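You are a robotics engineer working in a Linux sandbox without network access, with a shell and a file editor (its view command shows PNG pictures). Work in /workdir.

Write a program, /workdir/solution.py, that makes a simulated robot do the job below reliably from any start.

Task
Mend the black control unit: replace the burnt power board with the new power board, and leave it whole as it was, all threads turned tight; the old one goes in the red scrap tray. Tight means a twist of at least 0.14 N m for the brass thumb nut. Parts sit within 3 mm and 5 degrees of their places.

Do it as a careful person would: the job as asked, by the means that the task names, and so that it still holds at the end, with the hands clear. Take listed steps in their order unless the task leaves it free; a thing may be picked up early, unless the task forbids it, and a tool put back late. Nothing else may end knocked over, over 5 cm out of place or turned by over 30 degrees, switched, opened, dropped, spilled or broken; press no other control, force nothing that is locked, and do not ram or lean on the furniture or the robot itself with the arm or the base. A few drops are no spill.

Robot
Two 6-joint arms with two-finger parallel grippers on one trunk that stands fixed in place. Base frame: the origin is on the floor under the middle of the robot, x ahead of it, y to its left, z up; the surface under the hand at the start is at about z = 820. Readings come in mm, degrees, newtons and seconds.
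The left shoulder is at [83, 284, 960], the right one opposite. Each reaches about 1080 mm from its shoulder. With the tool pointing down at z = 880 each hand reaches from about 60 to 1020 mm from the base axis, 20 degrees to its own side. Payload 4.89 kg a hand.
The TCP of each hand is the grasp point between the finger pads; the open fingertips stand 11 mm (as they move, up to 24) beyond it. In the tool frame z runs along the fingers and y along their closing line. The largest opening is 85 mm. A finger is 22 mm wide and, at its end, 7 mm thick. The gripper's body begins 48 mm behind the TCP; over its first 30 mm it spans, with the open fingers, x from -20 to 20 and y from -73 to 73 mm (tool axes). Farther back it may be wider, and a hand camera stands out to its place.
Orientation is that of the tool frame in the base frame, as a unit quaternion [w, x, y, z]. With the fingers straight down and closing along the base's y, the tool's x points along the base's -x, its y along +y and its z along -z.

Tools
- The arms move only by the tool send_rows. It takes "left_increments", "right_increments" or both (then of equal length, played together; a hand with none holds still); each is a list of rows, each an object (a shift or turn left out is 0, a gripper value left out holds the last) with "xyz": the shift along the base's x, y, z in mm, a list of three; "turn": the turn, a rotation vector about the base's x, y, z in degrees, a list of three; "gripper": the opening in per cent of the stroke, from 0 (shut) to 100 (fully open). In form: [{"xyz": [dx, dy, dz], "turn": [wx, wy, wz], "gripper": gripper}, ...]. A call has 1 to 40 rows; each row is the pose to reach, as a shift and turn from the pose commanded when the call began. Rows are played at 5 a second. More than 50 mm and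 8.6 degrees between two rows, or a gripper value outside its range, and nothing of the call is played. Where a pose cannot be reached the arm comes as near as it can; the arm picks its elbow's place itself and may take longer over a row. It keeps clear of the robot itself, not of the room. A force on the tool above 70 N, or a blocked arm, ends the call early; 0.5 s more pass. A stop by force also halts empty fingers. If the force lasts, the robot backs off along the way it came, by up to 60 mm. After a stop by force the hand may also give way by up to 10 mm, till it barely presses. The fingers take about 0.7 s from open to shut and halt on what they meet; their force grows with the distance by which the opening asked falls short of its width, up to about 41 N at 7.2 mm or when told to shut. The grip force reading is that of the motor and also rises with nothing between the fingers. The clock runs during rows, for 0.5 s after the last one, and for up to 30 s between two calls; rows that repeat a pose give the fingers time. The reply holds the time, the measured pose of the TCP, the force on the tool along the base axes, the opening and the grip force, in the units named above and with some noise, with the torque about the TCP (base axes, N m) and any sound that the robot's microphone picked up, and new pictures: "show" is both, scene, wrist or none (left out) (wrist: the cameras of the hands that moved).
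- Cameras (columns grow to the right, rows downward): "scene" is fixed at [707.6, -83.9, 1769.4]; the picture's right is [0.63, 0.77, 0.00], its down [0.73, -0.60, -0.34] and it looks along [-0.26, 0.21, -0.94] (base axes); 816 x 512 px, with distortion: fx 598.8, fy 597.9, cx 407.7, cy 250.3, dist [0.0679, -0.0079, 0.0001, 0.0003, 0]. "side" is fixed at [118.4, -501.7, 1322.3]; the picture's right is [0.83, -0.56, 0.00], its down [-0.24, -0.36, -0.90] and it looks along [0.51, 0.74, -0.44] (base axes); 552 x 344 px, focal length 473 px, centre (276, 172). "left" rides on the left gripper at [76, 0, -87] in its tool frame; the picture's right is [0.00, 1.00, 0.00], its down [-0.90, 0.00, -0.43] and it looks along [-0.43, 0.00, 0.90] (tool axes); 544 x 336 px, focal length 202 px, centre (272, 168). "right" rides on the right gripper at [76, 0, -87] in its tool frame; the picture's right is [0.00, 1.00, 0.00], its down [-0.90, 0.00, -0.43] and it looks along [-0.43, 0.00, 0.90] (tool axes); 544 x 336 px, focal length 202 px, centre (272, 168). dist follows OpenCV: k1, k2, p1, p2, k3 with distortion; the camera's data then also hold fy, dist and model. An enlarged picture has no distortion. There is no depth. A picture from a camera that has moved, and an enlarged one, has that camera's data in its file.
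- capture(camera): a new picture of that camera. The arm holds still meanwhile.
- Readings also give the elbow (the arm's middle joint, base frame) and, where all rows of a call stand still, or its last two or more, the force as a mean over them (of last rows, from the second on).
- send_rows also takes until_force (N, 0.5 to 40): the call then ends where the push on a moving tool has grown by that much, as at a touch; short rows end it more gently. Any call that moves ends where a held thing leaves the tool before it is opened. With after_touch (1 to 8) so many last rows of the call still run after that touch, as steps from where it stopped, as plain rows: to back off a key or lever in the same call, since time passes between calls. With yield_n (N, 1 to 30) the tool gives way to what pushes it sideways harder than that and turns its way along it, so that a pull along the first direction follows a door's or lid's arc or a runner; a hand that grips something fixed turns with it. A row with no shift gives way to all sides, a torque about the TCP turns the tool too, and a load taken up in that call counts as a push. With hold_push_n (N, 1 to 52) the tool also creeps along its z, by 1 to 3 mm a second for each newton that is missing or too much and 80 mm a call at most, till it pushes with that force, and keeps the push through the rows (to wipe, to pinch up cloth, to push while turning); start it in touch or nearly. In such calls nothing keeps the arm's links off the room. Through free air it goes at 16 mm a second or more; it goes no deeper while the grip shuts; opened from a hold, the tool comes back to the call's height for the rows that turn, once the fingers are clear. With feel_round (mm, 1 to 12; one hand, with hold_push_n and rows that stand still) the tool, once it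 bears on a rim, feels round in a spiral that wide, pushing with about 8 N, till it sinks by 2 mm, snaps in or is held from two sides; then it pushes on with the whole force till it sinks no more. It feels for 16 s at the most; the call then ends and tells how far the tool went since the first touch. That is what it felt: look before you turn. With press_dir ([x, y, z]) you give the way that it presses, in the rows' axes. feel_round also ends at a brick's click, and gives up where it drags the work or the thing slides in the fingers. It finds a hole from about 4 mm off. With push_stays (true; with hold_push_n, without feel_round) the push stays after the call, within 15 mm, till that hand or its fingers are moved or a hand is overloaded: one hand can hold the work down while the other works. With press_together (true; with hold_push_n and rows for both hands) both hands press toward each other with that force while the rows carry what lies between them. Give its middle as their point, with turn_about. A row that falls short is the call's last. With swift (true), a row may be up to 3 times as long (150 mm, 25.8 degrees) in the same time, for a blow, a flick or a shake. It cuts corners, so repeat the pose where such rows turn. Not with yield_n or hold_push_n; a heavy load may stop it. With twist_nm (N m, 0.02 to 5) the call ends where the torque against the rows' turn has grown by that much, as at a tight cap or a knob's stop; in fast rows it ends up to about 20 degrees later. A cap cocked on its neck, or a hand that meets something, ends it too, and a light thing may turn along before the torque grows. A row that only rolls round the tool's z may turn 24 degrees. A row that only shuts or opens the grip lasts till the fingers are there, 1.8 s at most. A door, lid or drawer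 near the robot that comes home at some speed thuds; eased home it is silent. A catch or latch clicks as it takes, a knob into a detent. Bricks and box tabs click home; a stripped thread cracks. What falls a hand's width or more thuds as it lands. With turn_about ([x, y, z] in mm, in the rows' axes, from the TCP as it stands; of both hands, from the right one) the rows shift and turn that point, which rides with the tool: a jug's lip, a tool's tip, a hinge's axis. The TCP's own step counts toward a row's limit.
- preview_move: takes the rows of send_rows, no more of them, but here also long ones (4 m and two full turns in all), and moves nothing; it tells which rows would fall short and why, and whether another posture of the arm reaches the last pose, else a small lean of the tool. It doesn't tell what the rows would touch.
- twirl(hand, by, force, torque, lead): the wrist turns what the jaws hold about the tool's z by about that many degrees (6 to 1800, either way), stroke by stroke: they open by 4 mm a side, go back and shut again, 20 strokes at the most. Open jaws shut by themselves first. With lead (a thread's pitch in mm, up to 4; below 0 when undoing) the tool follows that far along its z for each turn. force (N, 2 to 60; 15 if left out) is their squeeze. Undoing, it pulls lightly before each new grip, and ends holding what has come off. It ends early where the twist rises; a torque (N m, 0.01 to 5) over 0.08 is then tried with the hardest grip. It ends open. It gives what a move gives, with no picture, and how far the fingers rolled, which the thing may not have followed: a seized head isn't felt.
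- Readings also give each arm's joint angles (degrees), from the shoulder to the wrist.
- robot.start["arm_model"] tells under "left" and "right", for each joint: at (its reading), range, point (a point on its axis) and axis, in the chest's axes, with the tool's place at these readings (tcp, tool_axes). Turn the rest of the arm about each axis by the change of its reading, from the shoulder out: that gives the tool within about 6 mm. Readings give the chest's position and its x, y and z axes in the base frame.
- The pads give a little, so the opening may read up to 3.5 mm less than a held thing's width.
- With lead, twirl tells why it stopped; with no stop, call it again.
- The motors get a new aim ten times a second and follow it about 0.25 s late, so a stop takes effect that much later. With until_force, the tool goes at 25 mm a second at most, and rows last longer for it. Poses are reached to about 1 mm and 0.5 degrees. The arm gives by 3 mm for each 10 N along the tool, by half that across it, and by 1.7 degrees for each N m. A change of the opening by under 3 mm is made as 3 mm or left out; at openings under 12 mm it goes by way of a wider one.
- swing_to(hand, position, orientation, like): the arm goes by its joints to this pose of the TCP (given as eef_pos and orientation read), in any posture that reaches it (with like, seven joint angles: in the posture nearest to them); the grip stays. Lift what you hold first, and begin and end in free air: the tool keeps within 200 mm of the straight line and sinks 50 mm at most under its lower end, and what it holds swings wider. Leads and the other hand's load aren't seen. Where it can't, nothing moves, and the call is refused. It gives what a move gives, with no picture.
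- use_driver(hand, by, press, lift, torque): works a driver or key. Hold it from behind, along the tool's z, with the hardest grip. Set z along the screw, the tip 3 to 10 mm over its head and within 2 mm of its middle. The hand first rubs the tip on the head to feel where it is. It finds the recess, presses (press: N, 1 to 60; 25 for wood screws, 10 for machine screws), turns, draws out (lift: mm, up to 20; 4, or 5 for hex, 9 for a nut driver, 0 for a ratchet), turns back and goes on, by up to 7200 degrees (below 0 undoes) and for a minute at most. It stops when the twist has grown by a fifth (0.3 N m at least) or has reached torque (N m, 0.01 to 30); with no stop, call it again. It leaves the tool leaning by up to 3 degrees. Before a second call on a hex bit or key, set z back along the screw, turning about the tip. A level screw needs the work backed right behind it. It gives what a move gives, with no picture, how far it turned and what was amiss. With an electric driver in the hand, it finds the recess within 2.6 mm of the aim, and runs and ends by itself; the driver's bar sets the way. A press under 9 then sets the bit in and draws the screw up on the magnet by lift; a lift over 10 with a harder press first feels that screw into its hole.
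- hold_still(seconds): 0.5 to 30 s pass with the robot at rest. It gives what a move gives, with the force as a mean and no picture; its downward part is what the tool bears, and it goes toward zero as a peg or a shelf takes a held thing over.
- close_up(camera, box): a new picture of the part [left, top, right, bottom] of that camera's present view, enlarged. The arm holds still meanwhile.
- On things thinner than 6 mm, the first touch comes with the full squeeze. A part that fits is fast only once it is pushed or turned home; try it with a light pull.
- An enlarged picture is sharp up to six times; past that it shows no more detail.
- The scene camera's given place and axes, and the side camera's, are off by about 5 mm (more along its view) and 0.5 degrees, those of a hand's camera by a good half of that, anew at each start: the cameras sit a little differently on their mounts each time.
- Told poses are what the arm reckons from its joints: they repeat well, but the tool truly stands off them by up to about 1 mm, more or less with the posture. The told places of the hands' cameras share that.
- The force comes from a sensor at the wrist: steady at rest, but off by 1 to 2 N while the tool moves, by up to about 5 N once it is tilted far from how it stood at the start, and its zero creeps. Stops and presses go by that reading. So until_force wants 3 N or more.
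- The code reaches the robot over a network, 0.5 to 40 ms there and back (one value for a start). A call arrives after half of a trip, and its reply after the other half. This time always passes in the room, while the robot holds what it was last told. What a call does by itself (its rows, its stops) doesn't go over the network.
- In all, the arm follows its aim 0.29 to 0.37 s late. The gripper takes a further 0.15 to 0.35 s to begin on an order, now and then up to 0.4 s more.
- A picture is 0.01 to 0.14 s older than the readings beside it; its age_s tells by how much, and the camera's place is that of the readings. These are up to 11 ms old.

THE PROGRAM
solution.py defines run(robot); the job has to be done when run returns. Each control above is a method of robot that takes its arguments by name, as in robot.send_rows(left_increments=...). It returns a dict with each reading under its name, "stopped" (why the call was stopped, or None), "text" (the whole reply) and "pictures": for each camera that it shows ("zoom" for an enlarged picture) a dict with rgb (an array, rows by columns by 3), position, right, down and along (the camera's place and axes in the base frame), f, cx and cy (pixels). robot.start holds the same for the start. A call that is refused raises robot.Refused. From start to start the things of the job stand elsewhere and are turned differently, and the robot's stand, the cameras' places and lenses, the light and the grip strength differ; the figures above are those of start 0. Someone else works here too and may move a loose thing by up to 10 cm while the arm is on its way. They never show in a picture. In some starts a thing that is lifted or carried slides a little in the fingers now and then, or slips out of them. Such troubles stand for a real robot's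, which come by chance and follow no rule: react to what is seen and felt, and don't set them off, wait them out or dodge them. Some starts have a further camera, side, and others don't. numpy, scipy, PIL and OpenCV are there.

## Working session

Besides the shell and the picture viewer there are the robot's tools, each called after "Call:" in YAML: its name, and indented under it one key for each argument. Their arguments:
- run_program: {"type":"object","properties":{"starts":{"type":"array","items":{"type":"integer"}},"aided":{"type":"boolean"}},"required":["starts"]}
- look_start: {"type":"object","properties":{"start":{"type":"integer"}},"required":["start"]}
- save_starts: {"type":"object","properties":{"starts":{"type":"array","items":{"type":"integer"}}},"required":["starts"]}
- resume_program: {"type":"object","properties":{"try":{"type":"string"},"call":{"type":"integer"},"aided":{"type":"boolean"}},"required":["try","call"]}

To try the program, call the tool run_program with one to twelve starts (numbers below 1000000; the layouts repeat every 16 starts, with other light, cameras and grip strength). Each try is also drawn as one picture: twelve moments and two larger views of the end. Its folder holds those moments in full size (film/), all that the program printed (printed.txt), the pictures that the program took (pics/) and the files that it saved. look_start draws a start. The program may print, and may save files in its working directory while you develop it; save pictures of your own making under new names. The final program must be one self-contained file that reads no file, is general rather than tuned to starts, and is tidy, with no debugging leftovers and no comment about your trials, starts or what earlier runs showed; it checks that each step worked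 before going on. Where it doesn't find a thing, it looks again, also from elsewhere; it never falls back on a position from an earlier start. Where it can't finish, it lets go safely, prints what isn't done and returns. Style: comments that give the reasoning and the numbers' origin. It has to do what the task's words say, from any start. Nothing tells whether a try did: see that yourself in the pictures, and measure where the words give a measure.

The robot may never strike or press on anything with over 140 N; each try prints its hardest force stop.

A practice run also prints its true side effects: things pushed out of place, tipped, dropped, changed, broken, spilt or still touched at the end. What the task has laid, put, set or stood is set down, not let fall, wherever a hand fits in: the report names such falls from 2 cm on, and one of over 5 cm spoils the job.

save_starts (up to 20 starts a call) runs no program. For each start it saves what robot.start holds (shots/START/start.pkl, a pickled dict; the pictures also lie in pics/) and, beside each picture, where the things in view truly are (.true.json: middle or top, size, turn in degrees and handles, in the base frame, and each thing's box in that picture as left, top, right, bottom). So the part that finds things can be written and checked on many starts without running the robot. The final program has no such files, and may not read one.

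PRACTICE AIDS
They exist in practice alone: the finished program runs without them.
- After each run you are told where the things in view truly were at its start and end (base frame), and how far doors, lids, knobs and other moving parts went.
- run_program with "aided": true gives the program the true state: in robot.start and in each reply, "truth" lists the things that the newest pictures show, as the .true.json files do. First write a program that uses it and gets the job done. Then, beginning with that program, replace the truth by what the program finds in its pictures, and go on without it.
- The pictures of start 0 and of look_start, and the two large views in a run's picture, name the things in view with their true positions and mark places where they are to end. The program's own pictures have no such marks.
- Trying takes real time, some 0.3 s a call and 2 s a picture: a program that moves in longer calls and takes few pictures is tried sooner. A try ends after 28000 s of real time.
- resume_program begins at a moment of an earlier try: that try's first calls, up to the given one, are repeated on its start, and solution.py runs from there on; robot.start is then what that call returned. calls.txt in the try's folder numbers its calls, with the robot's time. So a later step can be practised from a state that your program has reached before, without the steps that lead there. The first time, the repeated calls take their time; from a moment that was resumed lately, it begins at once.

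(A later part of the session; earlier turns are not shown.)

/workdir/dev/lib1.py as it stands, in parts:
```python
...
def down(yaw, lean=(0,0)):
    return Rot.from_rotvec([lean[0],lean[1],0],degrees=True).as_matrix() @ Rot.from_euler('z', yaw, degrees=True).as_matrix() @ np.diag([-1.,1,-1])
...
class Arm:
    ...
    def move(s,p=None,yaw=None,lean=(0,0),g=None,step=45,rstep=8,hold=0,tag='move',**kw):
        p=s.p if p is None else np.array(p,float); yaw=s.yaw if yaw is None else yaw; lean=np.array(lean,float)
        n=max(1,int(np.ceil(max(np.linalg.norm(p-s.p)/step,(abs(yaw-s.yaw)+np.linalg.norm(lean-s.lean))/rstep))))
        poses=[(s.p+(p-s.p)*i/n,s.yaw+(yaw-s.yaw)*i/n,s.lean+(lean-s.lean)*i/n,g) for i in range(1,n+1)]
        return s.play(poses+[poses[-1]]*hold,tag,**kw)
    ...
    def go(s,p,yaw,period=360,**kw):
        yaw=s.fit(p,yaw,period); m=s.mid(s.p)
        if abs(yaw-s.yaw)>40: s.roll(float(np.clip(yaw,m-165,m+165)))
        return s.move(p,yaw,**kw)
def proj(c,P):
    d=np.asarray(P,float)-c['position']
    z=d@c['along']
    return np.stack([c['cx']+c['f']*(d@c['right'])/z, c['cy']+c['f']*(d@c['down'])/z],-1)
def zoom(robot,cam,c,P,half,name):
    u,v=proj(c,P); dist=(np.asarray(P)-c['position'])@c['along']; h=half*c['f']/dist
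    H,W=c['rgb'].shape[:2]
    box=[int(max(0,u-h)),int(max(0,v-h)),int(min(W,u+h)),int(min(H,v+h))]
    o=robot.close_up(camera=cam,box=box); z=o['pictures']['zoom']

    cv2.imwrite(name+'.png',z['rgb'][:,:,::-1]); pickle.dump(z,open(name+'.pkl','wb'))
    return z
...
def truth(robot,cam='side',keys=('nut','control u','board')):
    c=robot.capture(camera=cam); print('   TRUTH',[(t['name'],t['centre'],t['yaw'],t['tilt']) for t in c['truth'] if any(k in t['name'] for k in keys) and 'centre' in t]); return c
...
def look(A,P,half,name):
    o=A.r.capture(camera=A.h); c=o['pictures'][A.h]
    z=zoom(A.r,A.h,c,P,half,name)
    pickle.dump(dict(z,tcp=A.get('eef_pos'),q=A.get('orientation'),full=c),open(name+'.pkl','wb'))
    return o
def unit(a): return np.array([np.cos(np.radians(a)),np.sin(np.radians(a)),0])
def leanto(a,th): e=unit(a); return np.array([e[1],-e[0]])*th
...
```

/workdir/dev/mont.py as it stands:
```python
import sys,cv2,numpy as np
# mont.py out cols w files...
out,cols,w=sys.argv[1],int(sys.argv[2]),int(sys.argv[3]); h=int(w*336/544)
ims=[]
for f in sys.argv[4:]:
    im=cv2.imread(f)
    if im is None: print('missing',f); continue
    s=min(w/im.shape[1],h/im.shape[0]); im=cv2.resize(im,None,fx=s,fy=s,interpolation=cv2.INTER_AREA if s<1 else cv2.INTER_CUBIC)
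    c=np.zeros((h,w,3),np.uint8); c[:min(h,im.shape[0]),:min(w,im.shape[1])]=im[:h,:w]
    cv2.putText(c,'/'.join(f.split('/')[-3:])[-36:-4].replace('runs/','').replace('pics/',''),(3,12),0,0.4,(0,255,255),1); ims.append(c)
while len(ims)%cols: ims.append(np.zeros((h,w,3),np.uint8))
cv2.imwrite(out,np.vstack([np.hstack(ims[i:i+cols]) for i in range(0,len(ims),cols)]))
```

Call:
run_program:
  starts: [0]

```text
start 0: the program ran to its end; ended at 8 s after 6 calls; force stops 0; side effects: none; picture: runs/011_start0/film.png
truly, at the start (base frame, mm): control unit case middle [671.0, 37.0, 850.0], turned -67.0 degrees; new power board middle [493.0, -34.0, 831.0], turned -34.0 degrees; control unit lid middle [668.0, 43.0, 870.0], turned -67.0 degrees; brass thumb nut middle [647.0, 91.0, 875.0], turned -67.0 degrees; brass thumb nut middle [689.0, -5.0, 875.0], turned -67.0 degrees; ctl scrap top [469.0, 194.0, 824.0], turned -47.0 degrees; steel parts dish middle [573.0, 290.0, 841.0], turned -45.0 degrees; soft paint brush middle [714.0, 361.0, 828.0], turned -37.0 degrees; red scrap tray middle [469.0, 194.0, 831.0], turned -47.0 degrees; wash bowl middle [753.0, 499.0, 854.0], turned -45.0 degrees; smoky glass fuse middle [734.0, 186.0, 825.0], turned -59.0 degrees; clear glass fuse middle [716.0, 153.0, 825.0], turned -33.0 degrees; lab beaker middle [863.0, 340.0, 867.0], turned -45.0 degrees; power lock switch middle [795.0, 115.0, 853.0], turned to -13.0 degrees (shut -13.0, open 13.0); scrubbing brush middle [887.0, 442.0, 837.0], turned -25.0 degrees
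truly, at the end (base frame, mm): control unit case middle [671.0, 37.0, 850.0], turned -67.0 degrees; new power board middle [493.0, -34.0, 831.0], turned -34.0 degrees; control unit lid middle [668.0, 43.0, 870.0], turned -67.0 degrees; brass thumb nut middle [647.0, 91.0, 875.0], turned -67.0 degrees; brass thumb nut middle [689.0, -5.0, 875.0], turned -67.0 degrees; ctl scrap top [469.0, 194.0, 824.0], turned -47.0 degrees; steel parts dish middle [573.0, 290.0, 841.0], turned -45.0 degrees; red scrap tray middle [469.0, 194.0, 831.0], turned -47.0 degrees; clear glass fuse middle [716.0, 153.0, 825.0], turned -33.0 degrees; soft paint brush middle [714.0, 361.0, 828.0], turned -37.0 degrees; power lock switch middle [795.0, 115.0, 853.0], turned to -13.0 degrees (shut -13.0, open 13.0); throttle knob middle [829.0, 80.0, 860.0], turned to 0.0 degrees (shut 0.0, open 230.0); smoky glass fuse middle [734.0, 186.0, 825.0], turned -59.0 degrees; test throttle box middle [817.0, 89.0, 834.0], turned -45.0 degrees; wash bowl middle [753.0, 499.0, 854.0], turned -45.0 degrees; lab beaker middle [863.0, 340.0, 867.0], turned -45.0 degrees
truly, parts that move: power lock switch turns from -13 (shut) to 13 (open) degrees: -13 at the start, -13 to -13 on the way, -13 at the end; throttle knob turns from 0 (shut) to 230 (open) degrees: 0 at the start, 0 to 0 on the way, 0 at the end
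move t 2.7 p [ 559.8  -20.3 1009.7] yaw -42.4 [-12.65  11.57] F [0.4, -0.6, 0.0] M [0.09, 0.05, -0.04] w 18.4 0.0 j7 71.8 
move t 6.2 p [ 559.6  -20.2 1010.2] yaw 47.5 [-12.62  11.54] F [-0.1, -0.9, -0.5] M [0.12, 0.0, -0.03] w 18.4 0.0 j7 -18.1 
move t 8.3 p [ 559.6  -20.2 1010.2] yaw 47.5 [-12.62  11.54] F [-0.3, -0.9, -0.4] M [0.12, -0.03, -0.02] w 69.7 0.1 j7 -18.1
```

```bash
cd /workdir; cat > dev/hgeo.py <<'EOF'
import pickle,cv2,numpy as np
exec(open('dev/lib1.py').read())
ims=[]
for i,ax in enumerate([0,1,1]):
    z=pickle.load(open('runs/011_start0/h%d.pkl'%i,'rb')); R=z['R']
    u,v=np.meshgrid(np.arange(-130,130,.5),np.arange(-300,50,.5))
    P=z['tcp']+u[...,None]*R[:,ax]+v[...,None]*R[:,2]
    uv=proj(z,P).astype(np.float32)
    im=cv2.remap(z['rgb'][:,:,::-1].copy(),uv[...,0],uv[...,1],cv2.INTER_CUBIC)
    im=(255*(im/255.)**0.6).astype(np.uint8)
    for a in range(-120,121,20): cv2.line(im,((a+130)*2,0),((a+130)*2,700),(0,255,255) if a==0 else (0,120,0),1); cv2.putText(im,str(a),((a+130)*2-10,690),0,.35,(0,0,255))
    for a in range(-280,41,20): cv2.line(im,(0,(a+300)*2),(520,(a+300)*2),(0,255,255) if a==0 else (0,120,0),1); cv2.putText(im,str(a),(0,(a+300)*2),0,.35,(0,0,255))
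    ims.append(im)
cv2.imwrite('dev/a.png',np.hstack(ims))
EOF
python3 dev/hgeo.py
```

```text
(no output)
```

View /workdir/dev/a.png

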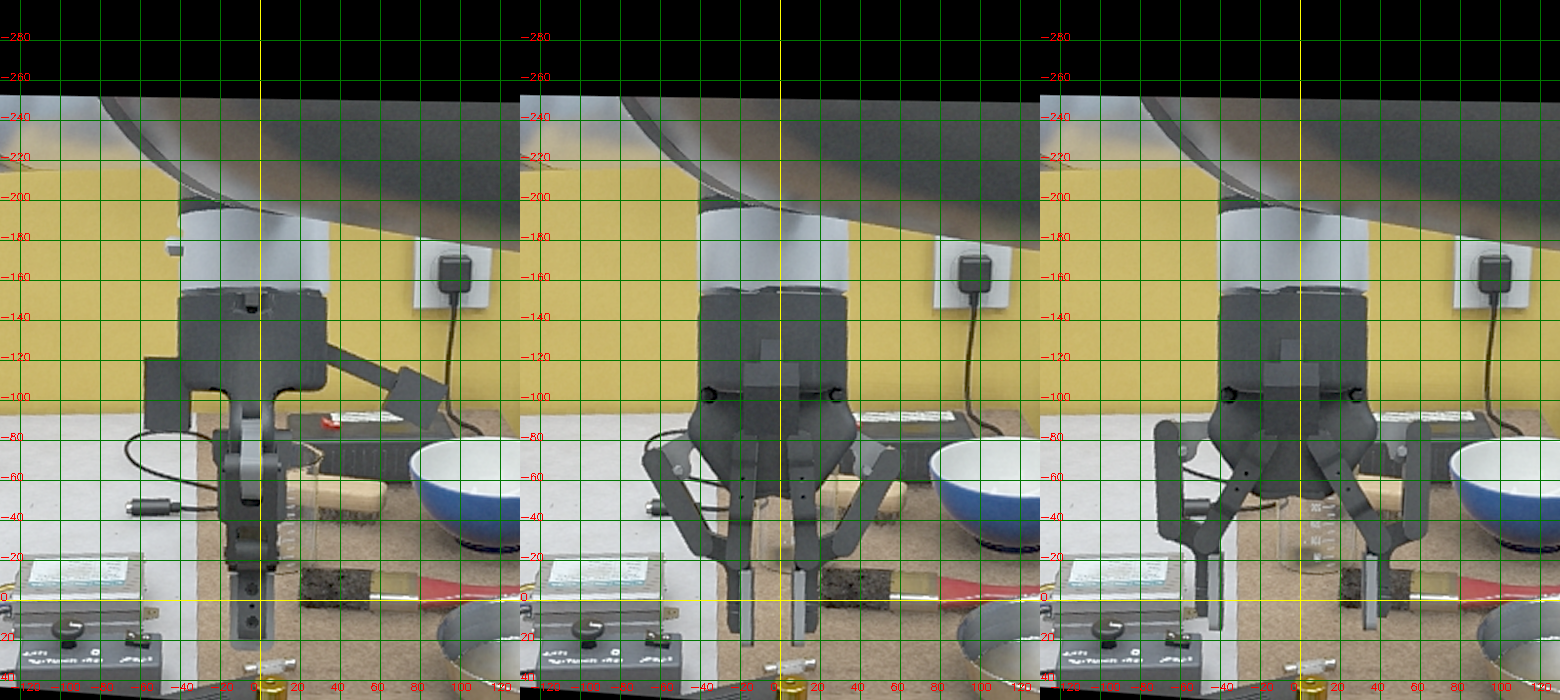

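```bash
cd /workdir; cat > dev/e11.py <<'EOF'
def pull(A,L,y,cc):
    e=unit(y); ln=leanto(y,50)
    hp=np.array([cc[0],cc[1],864.5])-e*48+[0,0,19]
    back=hp-e*60+[0,0,70]
    L.move(back,y,ln,g=82)
    L.move(hp+[0,0,8],y,ln,step=20)
    L.move(hp-[0,0,6],y,ln,step=2,until_force=4)
    L.move(L.p-[0,0,2.5],y,ln,step=2,hold=2)
    c=truth(A.r); zoom(A.r,'side',c['pictures']['side'],cc+[0,0,45],110,'z_two%d'%c['time_s'] if 'time_s' in c else 'z_two')
    for i in range(10):
        o=A.move(A.p+[0,0,0.8],hold=1); print('   left',o['left_force'],o['left_eef_pos'])
        if 'pop' in o['text']: break
    L.last=o
    L.move(L.p+[0,0,12],y,ln,step=4); L.move(back,y,ln)
    L.move([540,300,1050],y,ln)
def run(robot):
    A=Arm(robot,'right'); L=Arm(robot,'left')
    cc=np.array([668,43,854.]); y=-66.3; yy=y+180
    A.go([668,43,920],yy,g=38)
    A.move([668,43,885]); A.move([668,43,876],step=3,until_force=4)
    A.move(g=0,hold=1)
    pull(A,L,y,cc)
    A.move([668,43,914],step=4,hold=2); look(A,A.p-[0,0,27],75,'blueheld')
    c=truth(robot); zoom(robot,'side',c['pictures']['side'],cc+[0,0,15],60,'z_blueside')
    A.move(A.p+[0,0,10])
    A.move([560,70,924]); A.move([560,70,858]); A.move([560,70,844],step=2,until_force=3,tag='touch')
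    A.move(g=45); A.move([560,70,920],hold=1); look(A,[560,70,823],70,'bluedown')
    c=truth(robot); zoom(robot,'side',c['pictures']['side'],cc-[0,0,15],60,'z_openside')
    A.go(np.r_[cc[:2],920]+down(yy)[:,0]*-30,yy,g=100,hold=1)
    look(A,cc-[0,0,15],75,'burnt1')
    A.go(np.r_[cc[:2],920]+down(y+90)[:,0]*-55,y+90,g=100,hold=1)
    look(A,cc-[0,0,15],55,'burnt2')
    A.go([668,43,920],yy,g=36)
    A.move([668,43,880]); A.move([668,43,857],step=3,until_force=4)
    A.move(g=0,hold=1); look(A,A.p-[0,0,27],55,'burntgrip')
    o=A.move(A.p+[0,0,3],step=1,hold=2)
    if o['right_force'][2]<-2.5:
        A.move(A.p-[0,0,3]); pull(A,L,y,cc)
    A.move([668,43,925],step=6,hold=2); look(A,A.p-[0,0,27],55,'burntheld')
    c=truth(robot); zoom(robot,'side',c['pictures']['side'],cc+[0,0,35],40,'z_burntside')
    A.move([469,194,925],133); A.move([469,194,868]); A.move([469,194,850],step=2,until_force=3,tag='touch')
    A.move(g=45); A.move([469,194,920],hold=1); look(A,[469,194,825],70,'burntdown')
    A.go(np.r_[cc[:2],920]+down(yy)[:,0]*-30,yy,g=100,hold=1)
    look(A,cc-[0,0,15],75,'empty1')
    A.go(np.r_[cc[:2],920]+down(y+90)[:,0]*-55,y+90,g=100,hold=1)
    look(A,cc-[0,0,15],55,'empty2')
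    A.go(np.r_[cc[:2],920]+down(y+90)[:,0]*20,y+90,g=100,hold=1)
    look(A,cc-[0,0,15],55,'empty3')
    truth(robot,'right')
EOF
cat dev/lib1.py dev/e11.py > solution.py
```

```text
(no output)
```

Call:
resume_program:
  try: "008_start0"
  call: 99
  aided: true

```text
start 0: the program ran to its end; ended at 252 s after 69 calls; force stops 0; side effects: none; picture: runs/012_start0/film.png
truly, at the start (base frame, mm): control unit case middle [671.0, 37.0, 850.0], turned -67.0 degrees; new power board middle [493.0, -34.0, 831.0], turned -34.0 degrees; control unit lid middle [668.0, 43.0, 870.0], turned -67.0 degrees; brass thumb nut middle [647.0, 91.0, 875.0], turned -67.0 degrees; brass thumb nut middle [689.0, -5.0, 875.0], turned -67.0 degrees; ctl scrap top [469.0, 194.0, 824.0], turned -47.0 degrees; steel parts dish middle [573.0, 290.0, 841.0], turned -45.0 degrees; soft paint brush middle [714.0, 361.0, 828.0], turned -37.0 degrees; red scrap tray middle [469.0, 194.0, 831.0], turned -47.0 degrees; wash bowl middle [753.0, 499.0, 854.0], turned -45.0 degrees; smoky glass fuse middle [734.0, 186.0, 825.0], turned -59.0 degrees; clear glass fuse middle [716.0, 153.0, 825.0], turned -33.0 degrees; lab beaker middle [863.0, 340.0, 867.0], turned -45.0 degrees; power lock switch middle [795.0, 115.0, 853.0], turned to -13.0 degrees (shut -13.0, open 13.0); scrubbing brush middle [887.0, 442.0, 837.0], turned -25.0 degrees
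truly, at the end (base frame, mm): control unit case middle [671.0, 37.0, 850.0], turned -66.0 degrees; new power board middle [493.0, -34.0, 831.0], turned -34.0 degrees; control unit lid middle [689.0, -140.0, 836.0], turned -45.0 degrees; blue logic board middle [560.0, 70.0, 827.0], turned -66.0 degrees; brass thumb nut middle [590.0, -90.0, 828.0], turned 69.0 degrees; brass thumb nut middle [625.0, -119.0, 829.0], turned 77.0 degrees; burnt power board middle [469.0, 194.0, 835.0], turned -47.0 degrees; ctl scrap top [469.0, 194.0, 824.0], turned -47.0 degrees; clear glass fuse middle [716.0, 153.0, 825.0], turned -33.0 degrees; power lock switch middle [795.0, 115.0, 853.0], turned to -13.0 degrees (shut -13.0, open 13.0); throttle knob middle [829.0, 80.0, 860.0], turned to 0.0 degrees (shut 0.0, open 230.0); test throttle box middle [817.0, 89.0, 834.0], turned -45.0 degrees; smoky glass fuse middle [734.0, 186.0, 825.0], turned -59.0 degrees; steel parts dish middle [573.0, 290.0, 841.0], turned -45.0 degrees; red scrap tray middle [469.0, 194.0, 831.0], turned -47.0 degrees; throttle lead middle [905.0, 54.0, 827.0]
truly, parts that move: power lock switch turns from -13 (shut) to 13 (open) degrees: -13 at the start, -13 to -13 on the way, -13 at the end; throttle knob turns from 0 (shut) to 230 (open) degrees: 0 at the start, 0 to 0 on the way, 0 at the end
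16] F [1.0, -0.7, 0.5] M [0.08, 0.14, -0.01] w 30.5 0.0 j7 -86.5 
move t 231.4 p [668.   43.1 857. ] yaw 113.7 [-0.03  0.16] F [0.4, -0.7, 0.5] M [0.08, 0.06, 0.02] w 30.5 0.1 j7 -86.5 
move t 233.1 p [668.   43.1 857.1] yaw 113.7 [-0.03  0.16] F [0.2, -0.8, 0.7] M [0.08, 0.05, 0.02] w 18.9 41.4 j7 -86.5 
move t 234.8 p [668.   43.1 860.3] yaw 113.7 [-0.03  0.16] F [1.0, -0.4, -0.6] M [0.05, 0.14, 0.0] w 18.9 41.4 j7 -86.5 
move t 238.1 p [667.7  43.3 925.5] yaw 113.7 [-0.03  0.16] F [0.3, -0.4, -0.2] M [0.04, 0.05, -0.01] w 18.9 40.4 j7 -86.5 
   TRUTH [('control unit case', [671.0, 37.0, 850.0], -66.0, 0), ('new power board', [493.0, -34.0, 831.0], -34.0, 0), ('control unit lid', [689.0, -140.0, 836.0], -45.0, 8), ('blue logic board', [560.0, 70.0, 827.0], -66.0, 0), ('brass thumb nut', [590.0, -90.0, 828.0], 69.0, 0), ('brass thumb nut', [625.0, -119.0, 829.0], 77.0, 0), ('burnt power board', [668.0, 43.0, 903.0], -66.0, 0)]
move t 240.0 p [468.7 194.1 925.1] yaw 133.1 [0.09 0.21] F [0.6, -0.8, -0.8] M [0.11, 0.09, -0.01] w 18.9 41.0 j7 -87.3 
move t 241.1 p [469.  194.  868.8] yaw 133.1 [0.09 0.21] F [0.4, -0.2, 0.1] M [0.02, 0.05, -0.01] w 18.9 40.6 j7 -87.3 
touch t 243.2 p [468.8 194.  857. ] yaw 133.1 [-0.06  0.15] F [0.0, -0.6, 1.0] M [0.02, 0.0, -0.01] w 18.9 41.3 j7 -87.2 stopped in row 8 (right hand): the force on the tool changed by as much as was asked; the 
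move t 244.7 p [468.8 194.  857.1] yaw 133.1 [-0.06  0.15] F [0.2, -0.8, 0.0] M [0.09, 0.04, 0.0] w 38.1 0.0 j7 -87.2 
move t 246.0 p [469.4 194.3 920.3] yaw 133.1 [-0.06  0.15] F [0.2, -0.2, 0.1] M [0.02, 0.02, -0.03] w 38.1 0.1 j7 -87.2 
move t 247.9 p [656.   70.2 919.8] yaw 113.6 [-0.06 -0.1 ] F [0.2, -0.7, 0.3] M [0.06, 0.03, -0.01] w 85.3 0.0 j7 -84.1 
roll t 249.4 p [655.4  70.5 919.8] yaw 23.5 [-0.38  0.15] F [0.5, -0.4, 0.3] M [0.04, 0.07, -0.02] w 85.3 0.0 j7 6.0 
move t 250.7 p [717.9  65.2 920.2] yaw 23.7 [-0.38  0.15] F [0.7, -0.4, 0.5] M [0.03, 0.1, -0.01] w 85.3 0.0 j7 3.3 
move t 252.0 p [649.9  35.1 920.5] yaw 23.7 [-0.36  0.04] F [0.9, -0.1, 0.0] M [0.0, 0.13, -0.01] w 85.3 0.0 j7 3.7 
   TRUTH [('control unit case', [671.0, 37.0, 850.0], -66.0, 0), ('new power board', [493.0, -34.0, 831.0], -34.0, 0), ('control unit lid', [689.0, -140.0, 836.0], -45.0, 8), ('blue logic board', [560.0, 70.0, 827.0], -66.0, 0), ('brass thumb nut', [590.0, -90.0, 828.0], 69.0, 0), ('brass thumb nut', [625.0, -119.0, 829.0], 77.0, 0), ('burnt power board', [469.0, 194.0, 835.0], -47.0, 0)]
```

```bash
cd /workdir/runs/012_start0; cat printed.txt | grep -v '^roll' | grep -v TRUTH| cut -c1-135 | head -60;  python3 ../../dev/mont.py ../../dev/a.png 2 800 burnt1.png burnt2.png empty2.png empty3.png;  python3 ../../dev/mont.py ../../dev/b.png 3 540 z_two*.png blueheld.png bluedown.png burntgrip.png burntheld.png z_burntside.png burntdown.png empty1.png z_blueside.png
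```

```text
move t 189.7 p [668.6  42.9 919.4] yaw 113.8 [-0.28 -0.23] F [0.6, -0.4, 0.3] M [0.05, 0.09, 0.0] w 32.7 0.0 j7 -86.5 
move t 190.6 p [668.3  42.8 885.3] yaw 113.8 [ 0.07 -0.32] F [0.6, -0.5, 0.9] M [0.08, 0.08, 0.01] w 32.7 0.0 j7 -86.6 
move t 191.8 p [668.4  42.9 875.5] yaw 113.8 [ 0.07 -0.32] F [0.4, -0.4, 0.3] M [0.04, 0.07, 0.0] w 32.7 0.0 j7 -86.6 
move t 193.5 p [668.4  42.9 875.5] yaw 113.8 [ 0.07 -0.32] F [0.4, -0.2, 0.4] M [0.02, 0.06, 0.01] w 18.1 40.8 j7 -86.6 
move t 197.2 p [624.3 141.8 953.6] yaw -66.3 [-45.83 -20.14] F [1.0, 0.3, 0.8] M [0.04, 0.13, -0.06] w 70.5 0.1 j7 -59.6 
move t 198.8 p [648.9  87.4 891.6] yaw -66.3 [-45.77 -20.1 ] F [1.1, 0.7, 0.9] M [0.02, 0.14, -0.08] w 70.5 0.0 j7 -51.8 
move t 200.8 p [648.5  87.4 882.8] yaw -66.3 [-45.77 -20.1 ] F [1.4, 0.4, 1.4] M [0.02, 0.16, -0.09] w 70.5 0.3 j7 -51.8 stopped in row
move t 202.3 p [648.5  87.4 882.7] yaw -66.3 [-45.97 -20.17] F [1.1, 0.3, 5.8] M [-0.02, 0.18, -0.08] w 70.5 0.1 j7 -51.8 
move t 204.3 p [668.4  42.9 875.4] yaw 113.8 [ 0.07 -0.32] F [1.3, 0.1, -2.3] M [0.01, 0.08, 0.01] w 18.1 40.9 j7 -86.6 
   left [1.0, 0.0, 6.6] [648.6, 87.4, 882.7]
move t 206.3 p [668.2  42.8 876.8] yaw 113.8 [ 0.07 -0.32] F [0.4, -0.6, 0.2] M [0.05, 0.07, 0.0] w 18.1 40.7 j7 -86.6 
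     | heard: pop
   left [1.5, 0.2, 5.9] [648.5, 87.4, 882.7]
move t 207.5 p [648.3  87.3 892.1] yaw -66.3 [-45.77 -20.1 ] F [1.2, 0.4, 0.3] M [0.0, 0.13, -0.1] w 70.5 0.1 j7 -51.8 
move t 208.6 p [624.3 141.6 953.1] yaw -66.4 [-45.87 -20.18] F [1.5, 0.2, 0.5] M [0.05, 0.17, -0.12] w 70.5 0.0 j7 -59.5 
move t 210.3 p [ 540.   300.1 1049.9] yaw -66.3 [-45.93 -20.33] F [1.2, 0.6, 0.2] M [-0.01, 0.12, -0.1] w 70.5 0.1 j7 -93.8 
move t 213.3 p [668.2  42.8 913.2] yaw 113.8 [ 0.07 -0.32] F [0.5, -0.8, -0.5] M [0.1, 0.07, 0.0] w 18.1 40.7 j7 -86.6 
move t 214.3 p [668.   42.8 923.6] yaw 113.8 [ 0.07 -0.32] F [0.7, -0.7, 0.2] M [0.09, 0.1, 0.0] w 18.1 40.3 j7 -86.6 
move t 215.6 p [560.   69.2 923.8] yaw 113.8 [ 0.1  -0.48] F [0.7, -0.5, 0.2] M [0.07, 0.12, 0.0] w 18.1 41.0 j7 -80.4 
move t 216.6 p [560.2  69.8 857.1] yaw 113.8 [ 0.1  -0.48] F [0.5, -0.7, -0.4] M [0.06, 0.07, 0.0] w 18.1 40.9 j7 -80.4 
touch t 218.5 p [560.3  69.5 848.2] yaw 113.8 [ 0.07 -0.32] F [0.8, -0.6, 1.2] M [0.06, 0.12, -0.01] w 18.1 40.9 j7 -80.4 stopped in ro
move t 220.1 p [560.3  69.4 848.3] yaw 113.8 [ 0.07 -0.32] F [0.2, -0.7, 0.8] M [0.08, 0.05, -0.01] w 38.9 0.1 j7 -80.4 
move t 221.3 p [559.8  70.3 920.2] yaw 113.8 [ 0.07 -0.32] F [0.6, -0.2, 0.0] M [0.02, 0.08, 0.0] w 38.9 0.2 j7 -80.3 
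move t 222.9 p [656.1  70.3 920.2] yaw 113.9 [-0.16 -0.03] F [0.3, -0.3, 0.4] M [0.02, 0.04, -0.02] w 85.3 0.1 j7 -84.4 
move t 225.7 p [718.   65.4 920.5] yaw 23.7 [0.09 0.14] F [0.3, -0.3, 0.1] M [0.02, 0.05, -0.02] w 85.3 0.1 j7 3.2 
move t 228.3 p [667.6  42.9 920.1] yaw 113.7 [0. 0.] F [0.2, -0.6, 0.0] M [0.07, 0.05, -0.01] w 30.5 0.1 j7 -86.6 
move t 229.1 p [668.1  43.1 879.5] yaw 113.7 [-0.03  0.16] F [1.0, -0.7, 0.5] M [0.08, 0.14, -0.01] w 30.5 0.0 j7 -86.5 
move t 231.4 p [668.   43.1 857. ] yaw 113.7 [-0.03  0.16] F [0.4, -0.7, 0.5] M [0.08, 0.06, 0.02] w 30.5 0.1 j7 -86.5 
move t 233.1 p [668.   43.1 857.1] yaw 113.7 [-0.03  0.16] F [0.2, -0.8, 0.7] M [0.08, 0.05, 0.02] w 18.9 41.4 j7 -86.5 
move t 234.8 p [668.   43.1 860.3] yaw 113.7 [-0.03  0.16] F [1.0, -0.4, -0.6] M [0.05, 0.14, 0.0] w 18.9 41.4 j7 -86.5 
move t 238.1 p [667.7  43.3 925.5] yaw 113.7 [-0.03  0.16] F [0.3, -0.4, -0.2] M [0.04, 0.05, -0.01] w 18.9 40.4 j7 -86.5 
move t 240.0 p [468.7 194.1 925.1] yaw 133.1 [0.09 0.21] F [0.6, -0.8, -0.8] M [0.11, 0.09, -0.01] w 18.9 41.0 j7 -87.3 
move t 241.1 p [469.  194.  868.8] yaw 133.1 [0.09 0.21] F [0.4, -0.2, 0.1] M [0.02, 0.05, -0.01] w 18.9 40.6 j7 -87.3 
touch t 243.2 p [468.8 194.  857. ] yaw 133.1 [-0.06  0.15] F [0.0, -0.6, 1.0] M [0.02, 0.0, -0.01] w 18.9 41.3 j7 -87.2 stopped in row
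move t 244.7 p [468.8 194.  857.1] yaw 133.1 [-0.06  0.15] F [0.2, -0.8, 0.0] M [0.09, 0.04, 0.0] w 38.1 0.0 j7 -87.2 
move t 246.0 p [469.4 194.3 920.3] yaw 133.1 [-0.06  0.15] F [0.2, -0.2, 0.1] M [0.02, 0.02, -0.03] w 38.1 0.1 j7 -87.2 
move t 247.9 p [656.   70.2 919.8] yaw 113.6 [-0.06 -0.1 ] F [0.2, -0.7, 0.3] M [0.06, 0.03, -0.01] w 85.3 0.0 j7 -84.1 
move t 250.7 p [717.9  65.2 920.2] yaw 23.7 [-0.38  0.15] F [0.7, -0.4, 0.5] M [0.03, 0.1, -0.01] w 85.3 0.0 j7 3.3 
move t 252.0 p [649.9  35.1 920.5] yaw 23.7 [-0.36  0.04] F [0.9, -0.1, 0.0] M [0.0, 0.13, -0.01] w 85.3 0.0 j7 3.7 
```

View /workdir/dev/a.png

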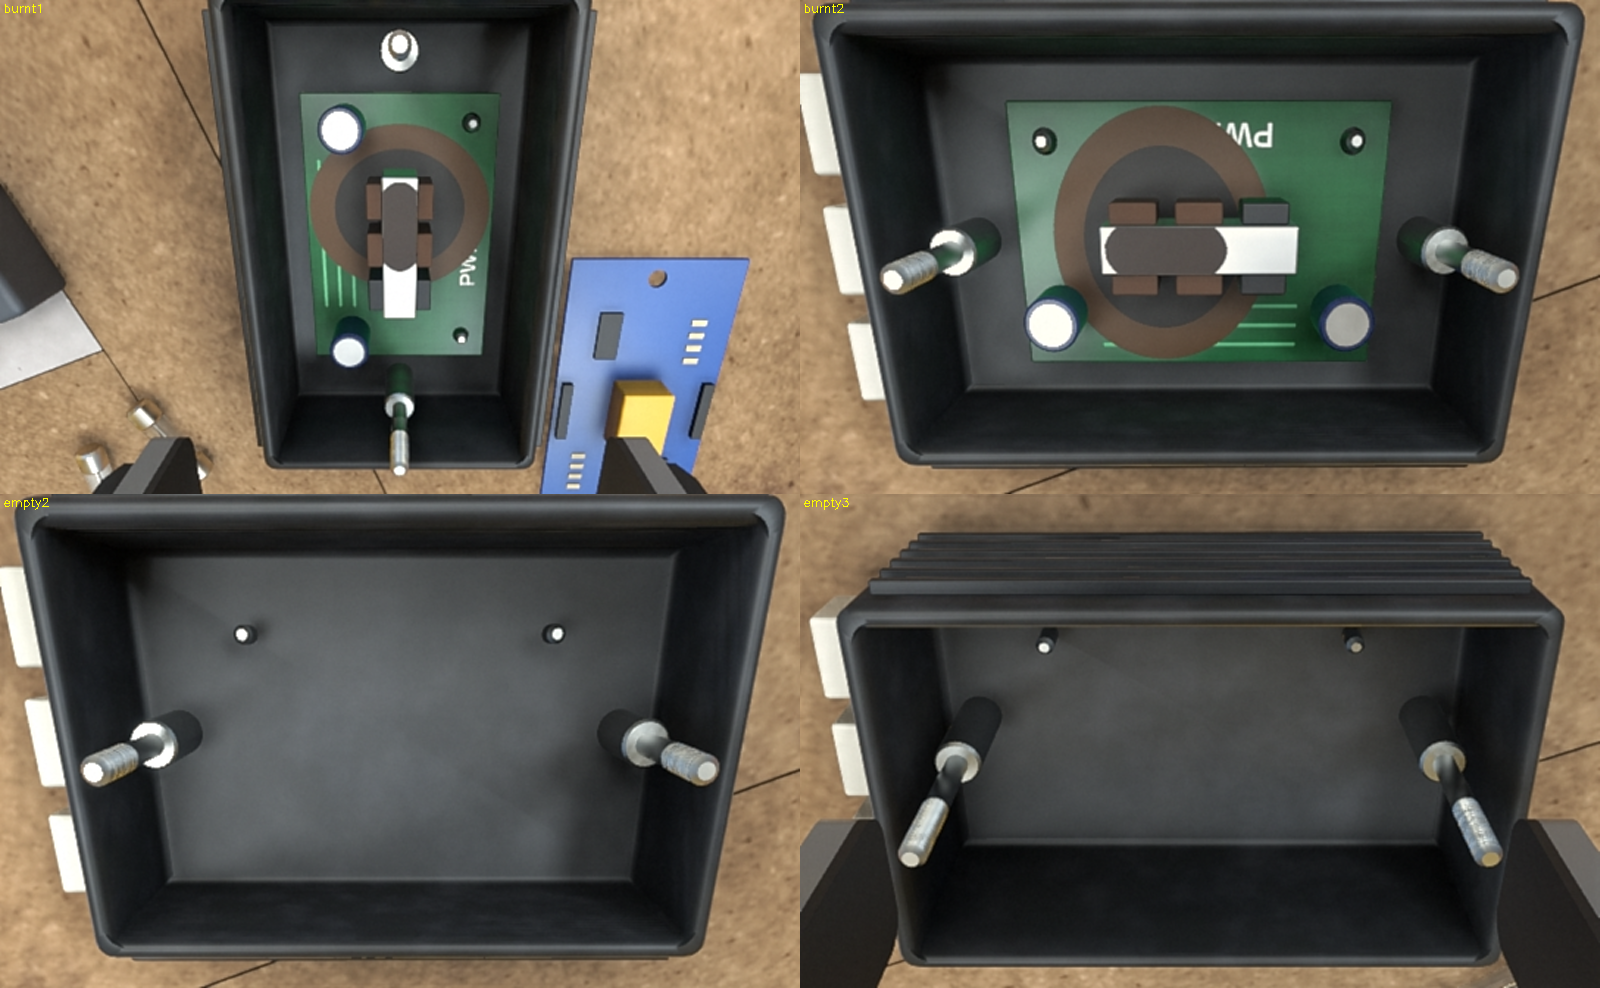

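View /workdir/dev/b.png

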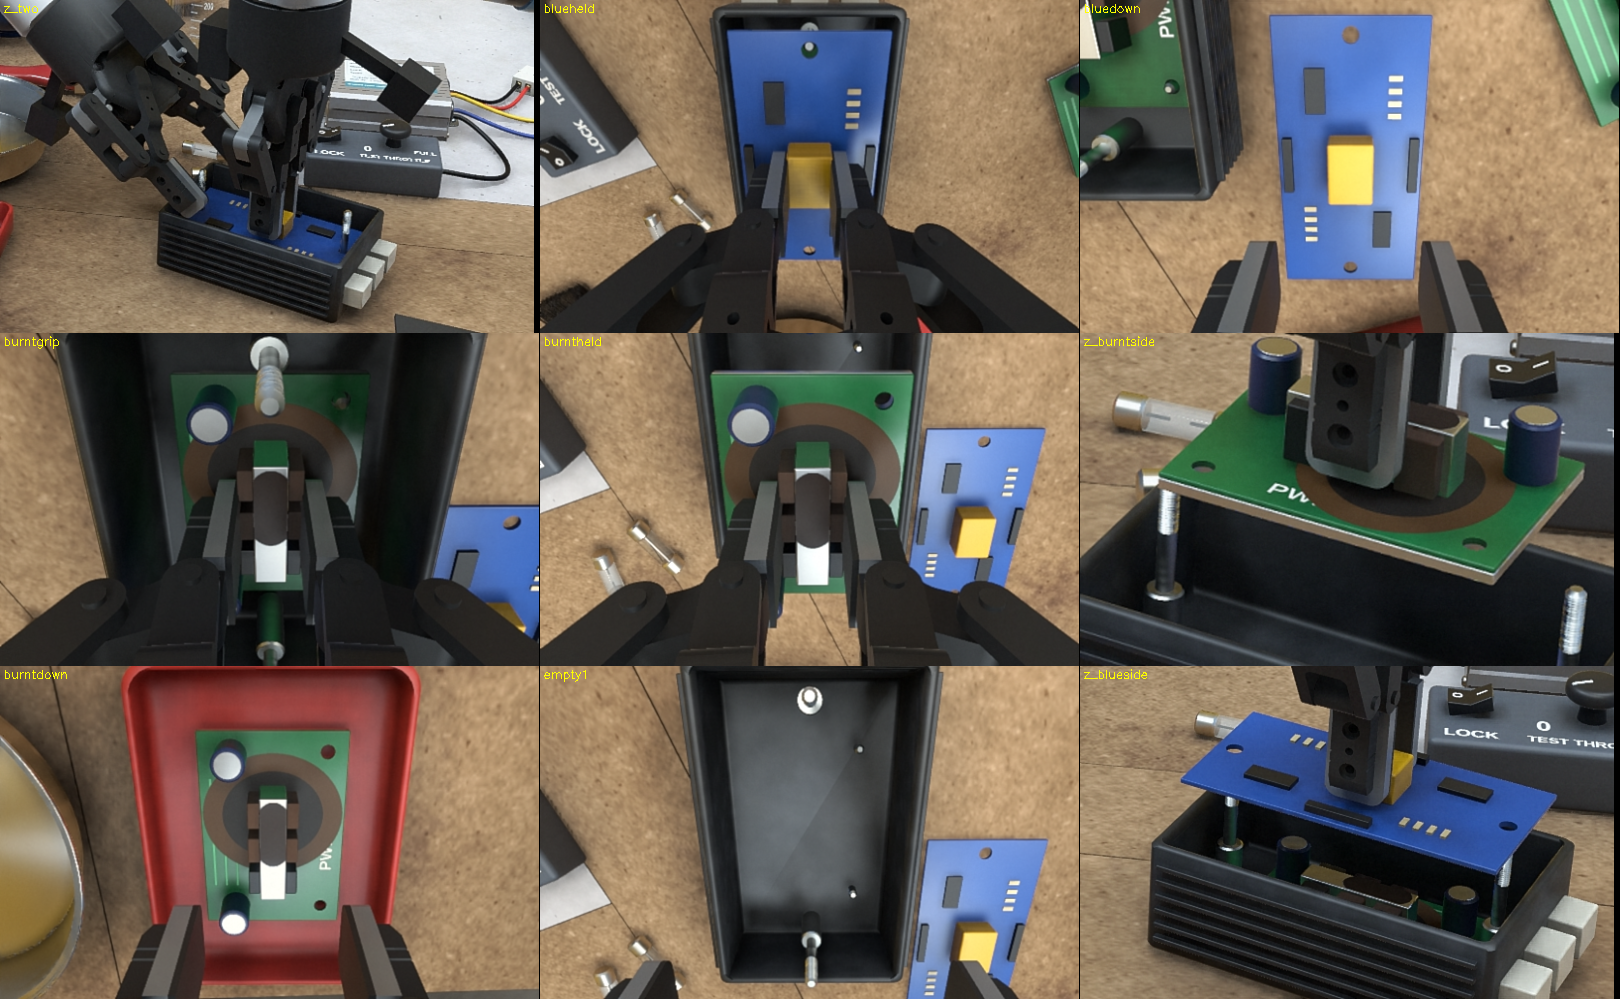

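```bash
cd /workdir; mkdir -p dev/src; cat > dev/meas0.py <<'EOF'
# dev: calibrate start 0's right camera by texture matches, then make metric top views
import pickle,cv2,numpy as np,sys
from scipy.optimize import least_squares
from scipy.spatial.transform import Rotation as Rot
def cam(z,m):
    R=np.array([z['right'],z['down'],z['along']]).T
    return R@Rot.from_rotvec(m[3:],degrees=True).as_matrix(), z['position']+R@m[:3]
def proj(z,m,P):
    R,t=cam(z,m); d=(P-t)@R
    return np.stack([z['cx']+z['f']*d[...,0]/d[...,2], z['cy']+z['f']*d[...,1]/d[...,2]],-1)
def back(z,m,uv,h):
    R,t=cam(z,m); d=np.c_[(uv[:,0]-z['cx'])/z['f'],(uv[:,1]-z['cy'])/z['f'],np.ones(len(uv))]@R.T
    return t+d*((h-t[2])/d[:,2])[:,None]
def top(z,m,c,yaw,h,hx,hy,s=.2):
    u,v=np.meshgrid(np.arange(-hx,hx,s),np.arange(hy,-hy,-s)); a=np.radians(yaw)
    P=np.stack([c[0]+u*np.cos(a)-v*np.sin(a),c[1]+u*np.sin(a)+v*np.cos(a),h+0*u],-1)
    uv=proj(z,m,P).astype(np.float32)
    return cv2.remap(z['rgb'][:,:,::-1].copy(),uv[...,0],uv[...,1],cv2.INTER_CUBIC)
if __name__=='__main__':
    Z=[pickle.load(open(f'runs/008_start0/cal{i}.pkl','rb')) for i in range(5)]
    m=np.zeros(6); c=(668,43)
    for it in range(2):
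        obs=[]
        ref=cv2.cvtColor(top(Z[0],m,c,-67,867,70,50),cv2.COLOR_BGR2GRAY).astype(np.float32)
        pts=[(x,y) for x in (-30,-15,0,15,30) for y in (-33,-20)]
        a=np.radians(-67)
        for z in Z:
            im=cv2.cvtColor(top(z,m,c,-67,867,70,50),cv2.COLOR_BGR2GRAY).astype(np.float32); o=[]
            for x,y in pts:
                u,v=int((x+70)*5),int((50-y)*5); t=ref[v-45:v+45,u-45:u+45]
                r=cv2.matchTemplate(im[v-80:v+80,u-80:u+80],t,cv2.TM_CCOEFF_NORMED); j,i=np.unravel_index(r.argmax(),r.shape)
                X,Y=x+(i-35)/5,y-(j-35)/5
                o.append(proj(z,m,np.array([c[0]+X*np.cos(a)-Y*np.sin(a),c[1]+X*np.sin(a)+Y*np.cos(a),867])))
            obs.append(np.array(o))
        def res(m):
            W=np.array([back(z,m,o,867) for z,o in zip(Z,obs)]); return (W-W.mean(0))[...,:2].ravel()
        r=least_squares(res,m,loss='soft_l1',f_scale=.2); m=r.x; print(m.round(2),np.sqrt(np.mean(r.fun**2)),np.median(abs(r.fun)))
    np.save('dev/m0.npy',m)
    T=[top(z,m,c,-67,867,70,50) for z in Z]
    cv2.imwrite('dev/a.png',np.hstack([T[0],np.mean(T,0).astype(np.uint8)]))
EOF
python3 dev/meas0.py
```

```text
[ 0.98 -0.72  1.34 -0.3  -0.18 -0.24] 0.0653517244926524 0.049012788569459786
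[ 0.81 -0.85  1.49 -0.33 -0.13 -0.15] 0.08835068170286349 0.04883472994674776
```

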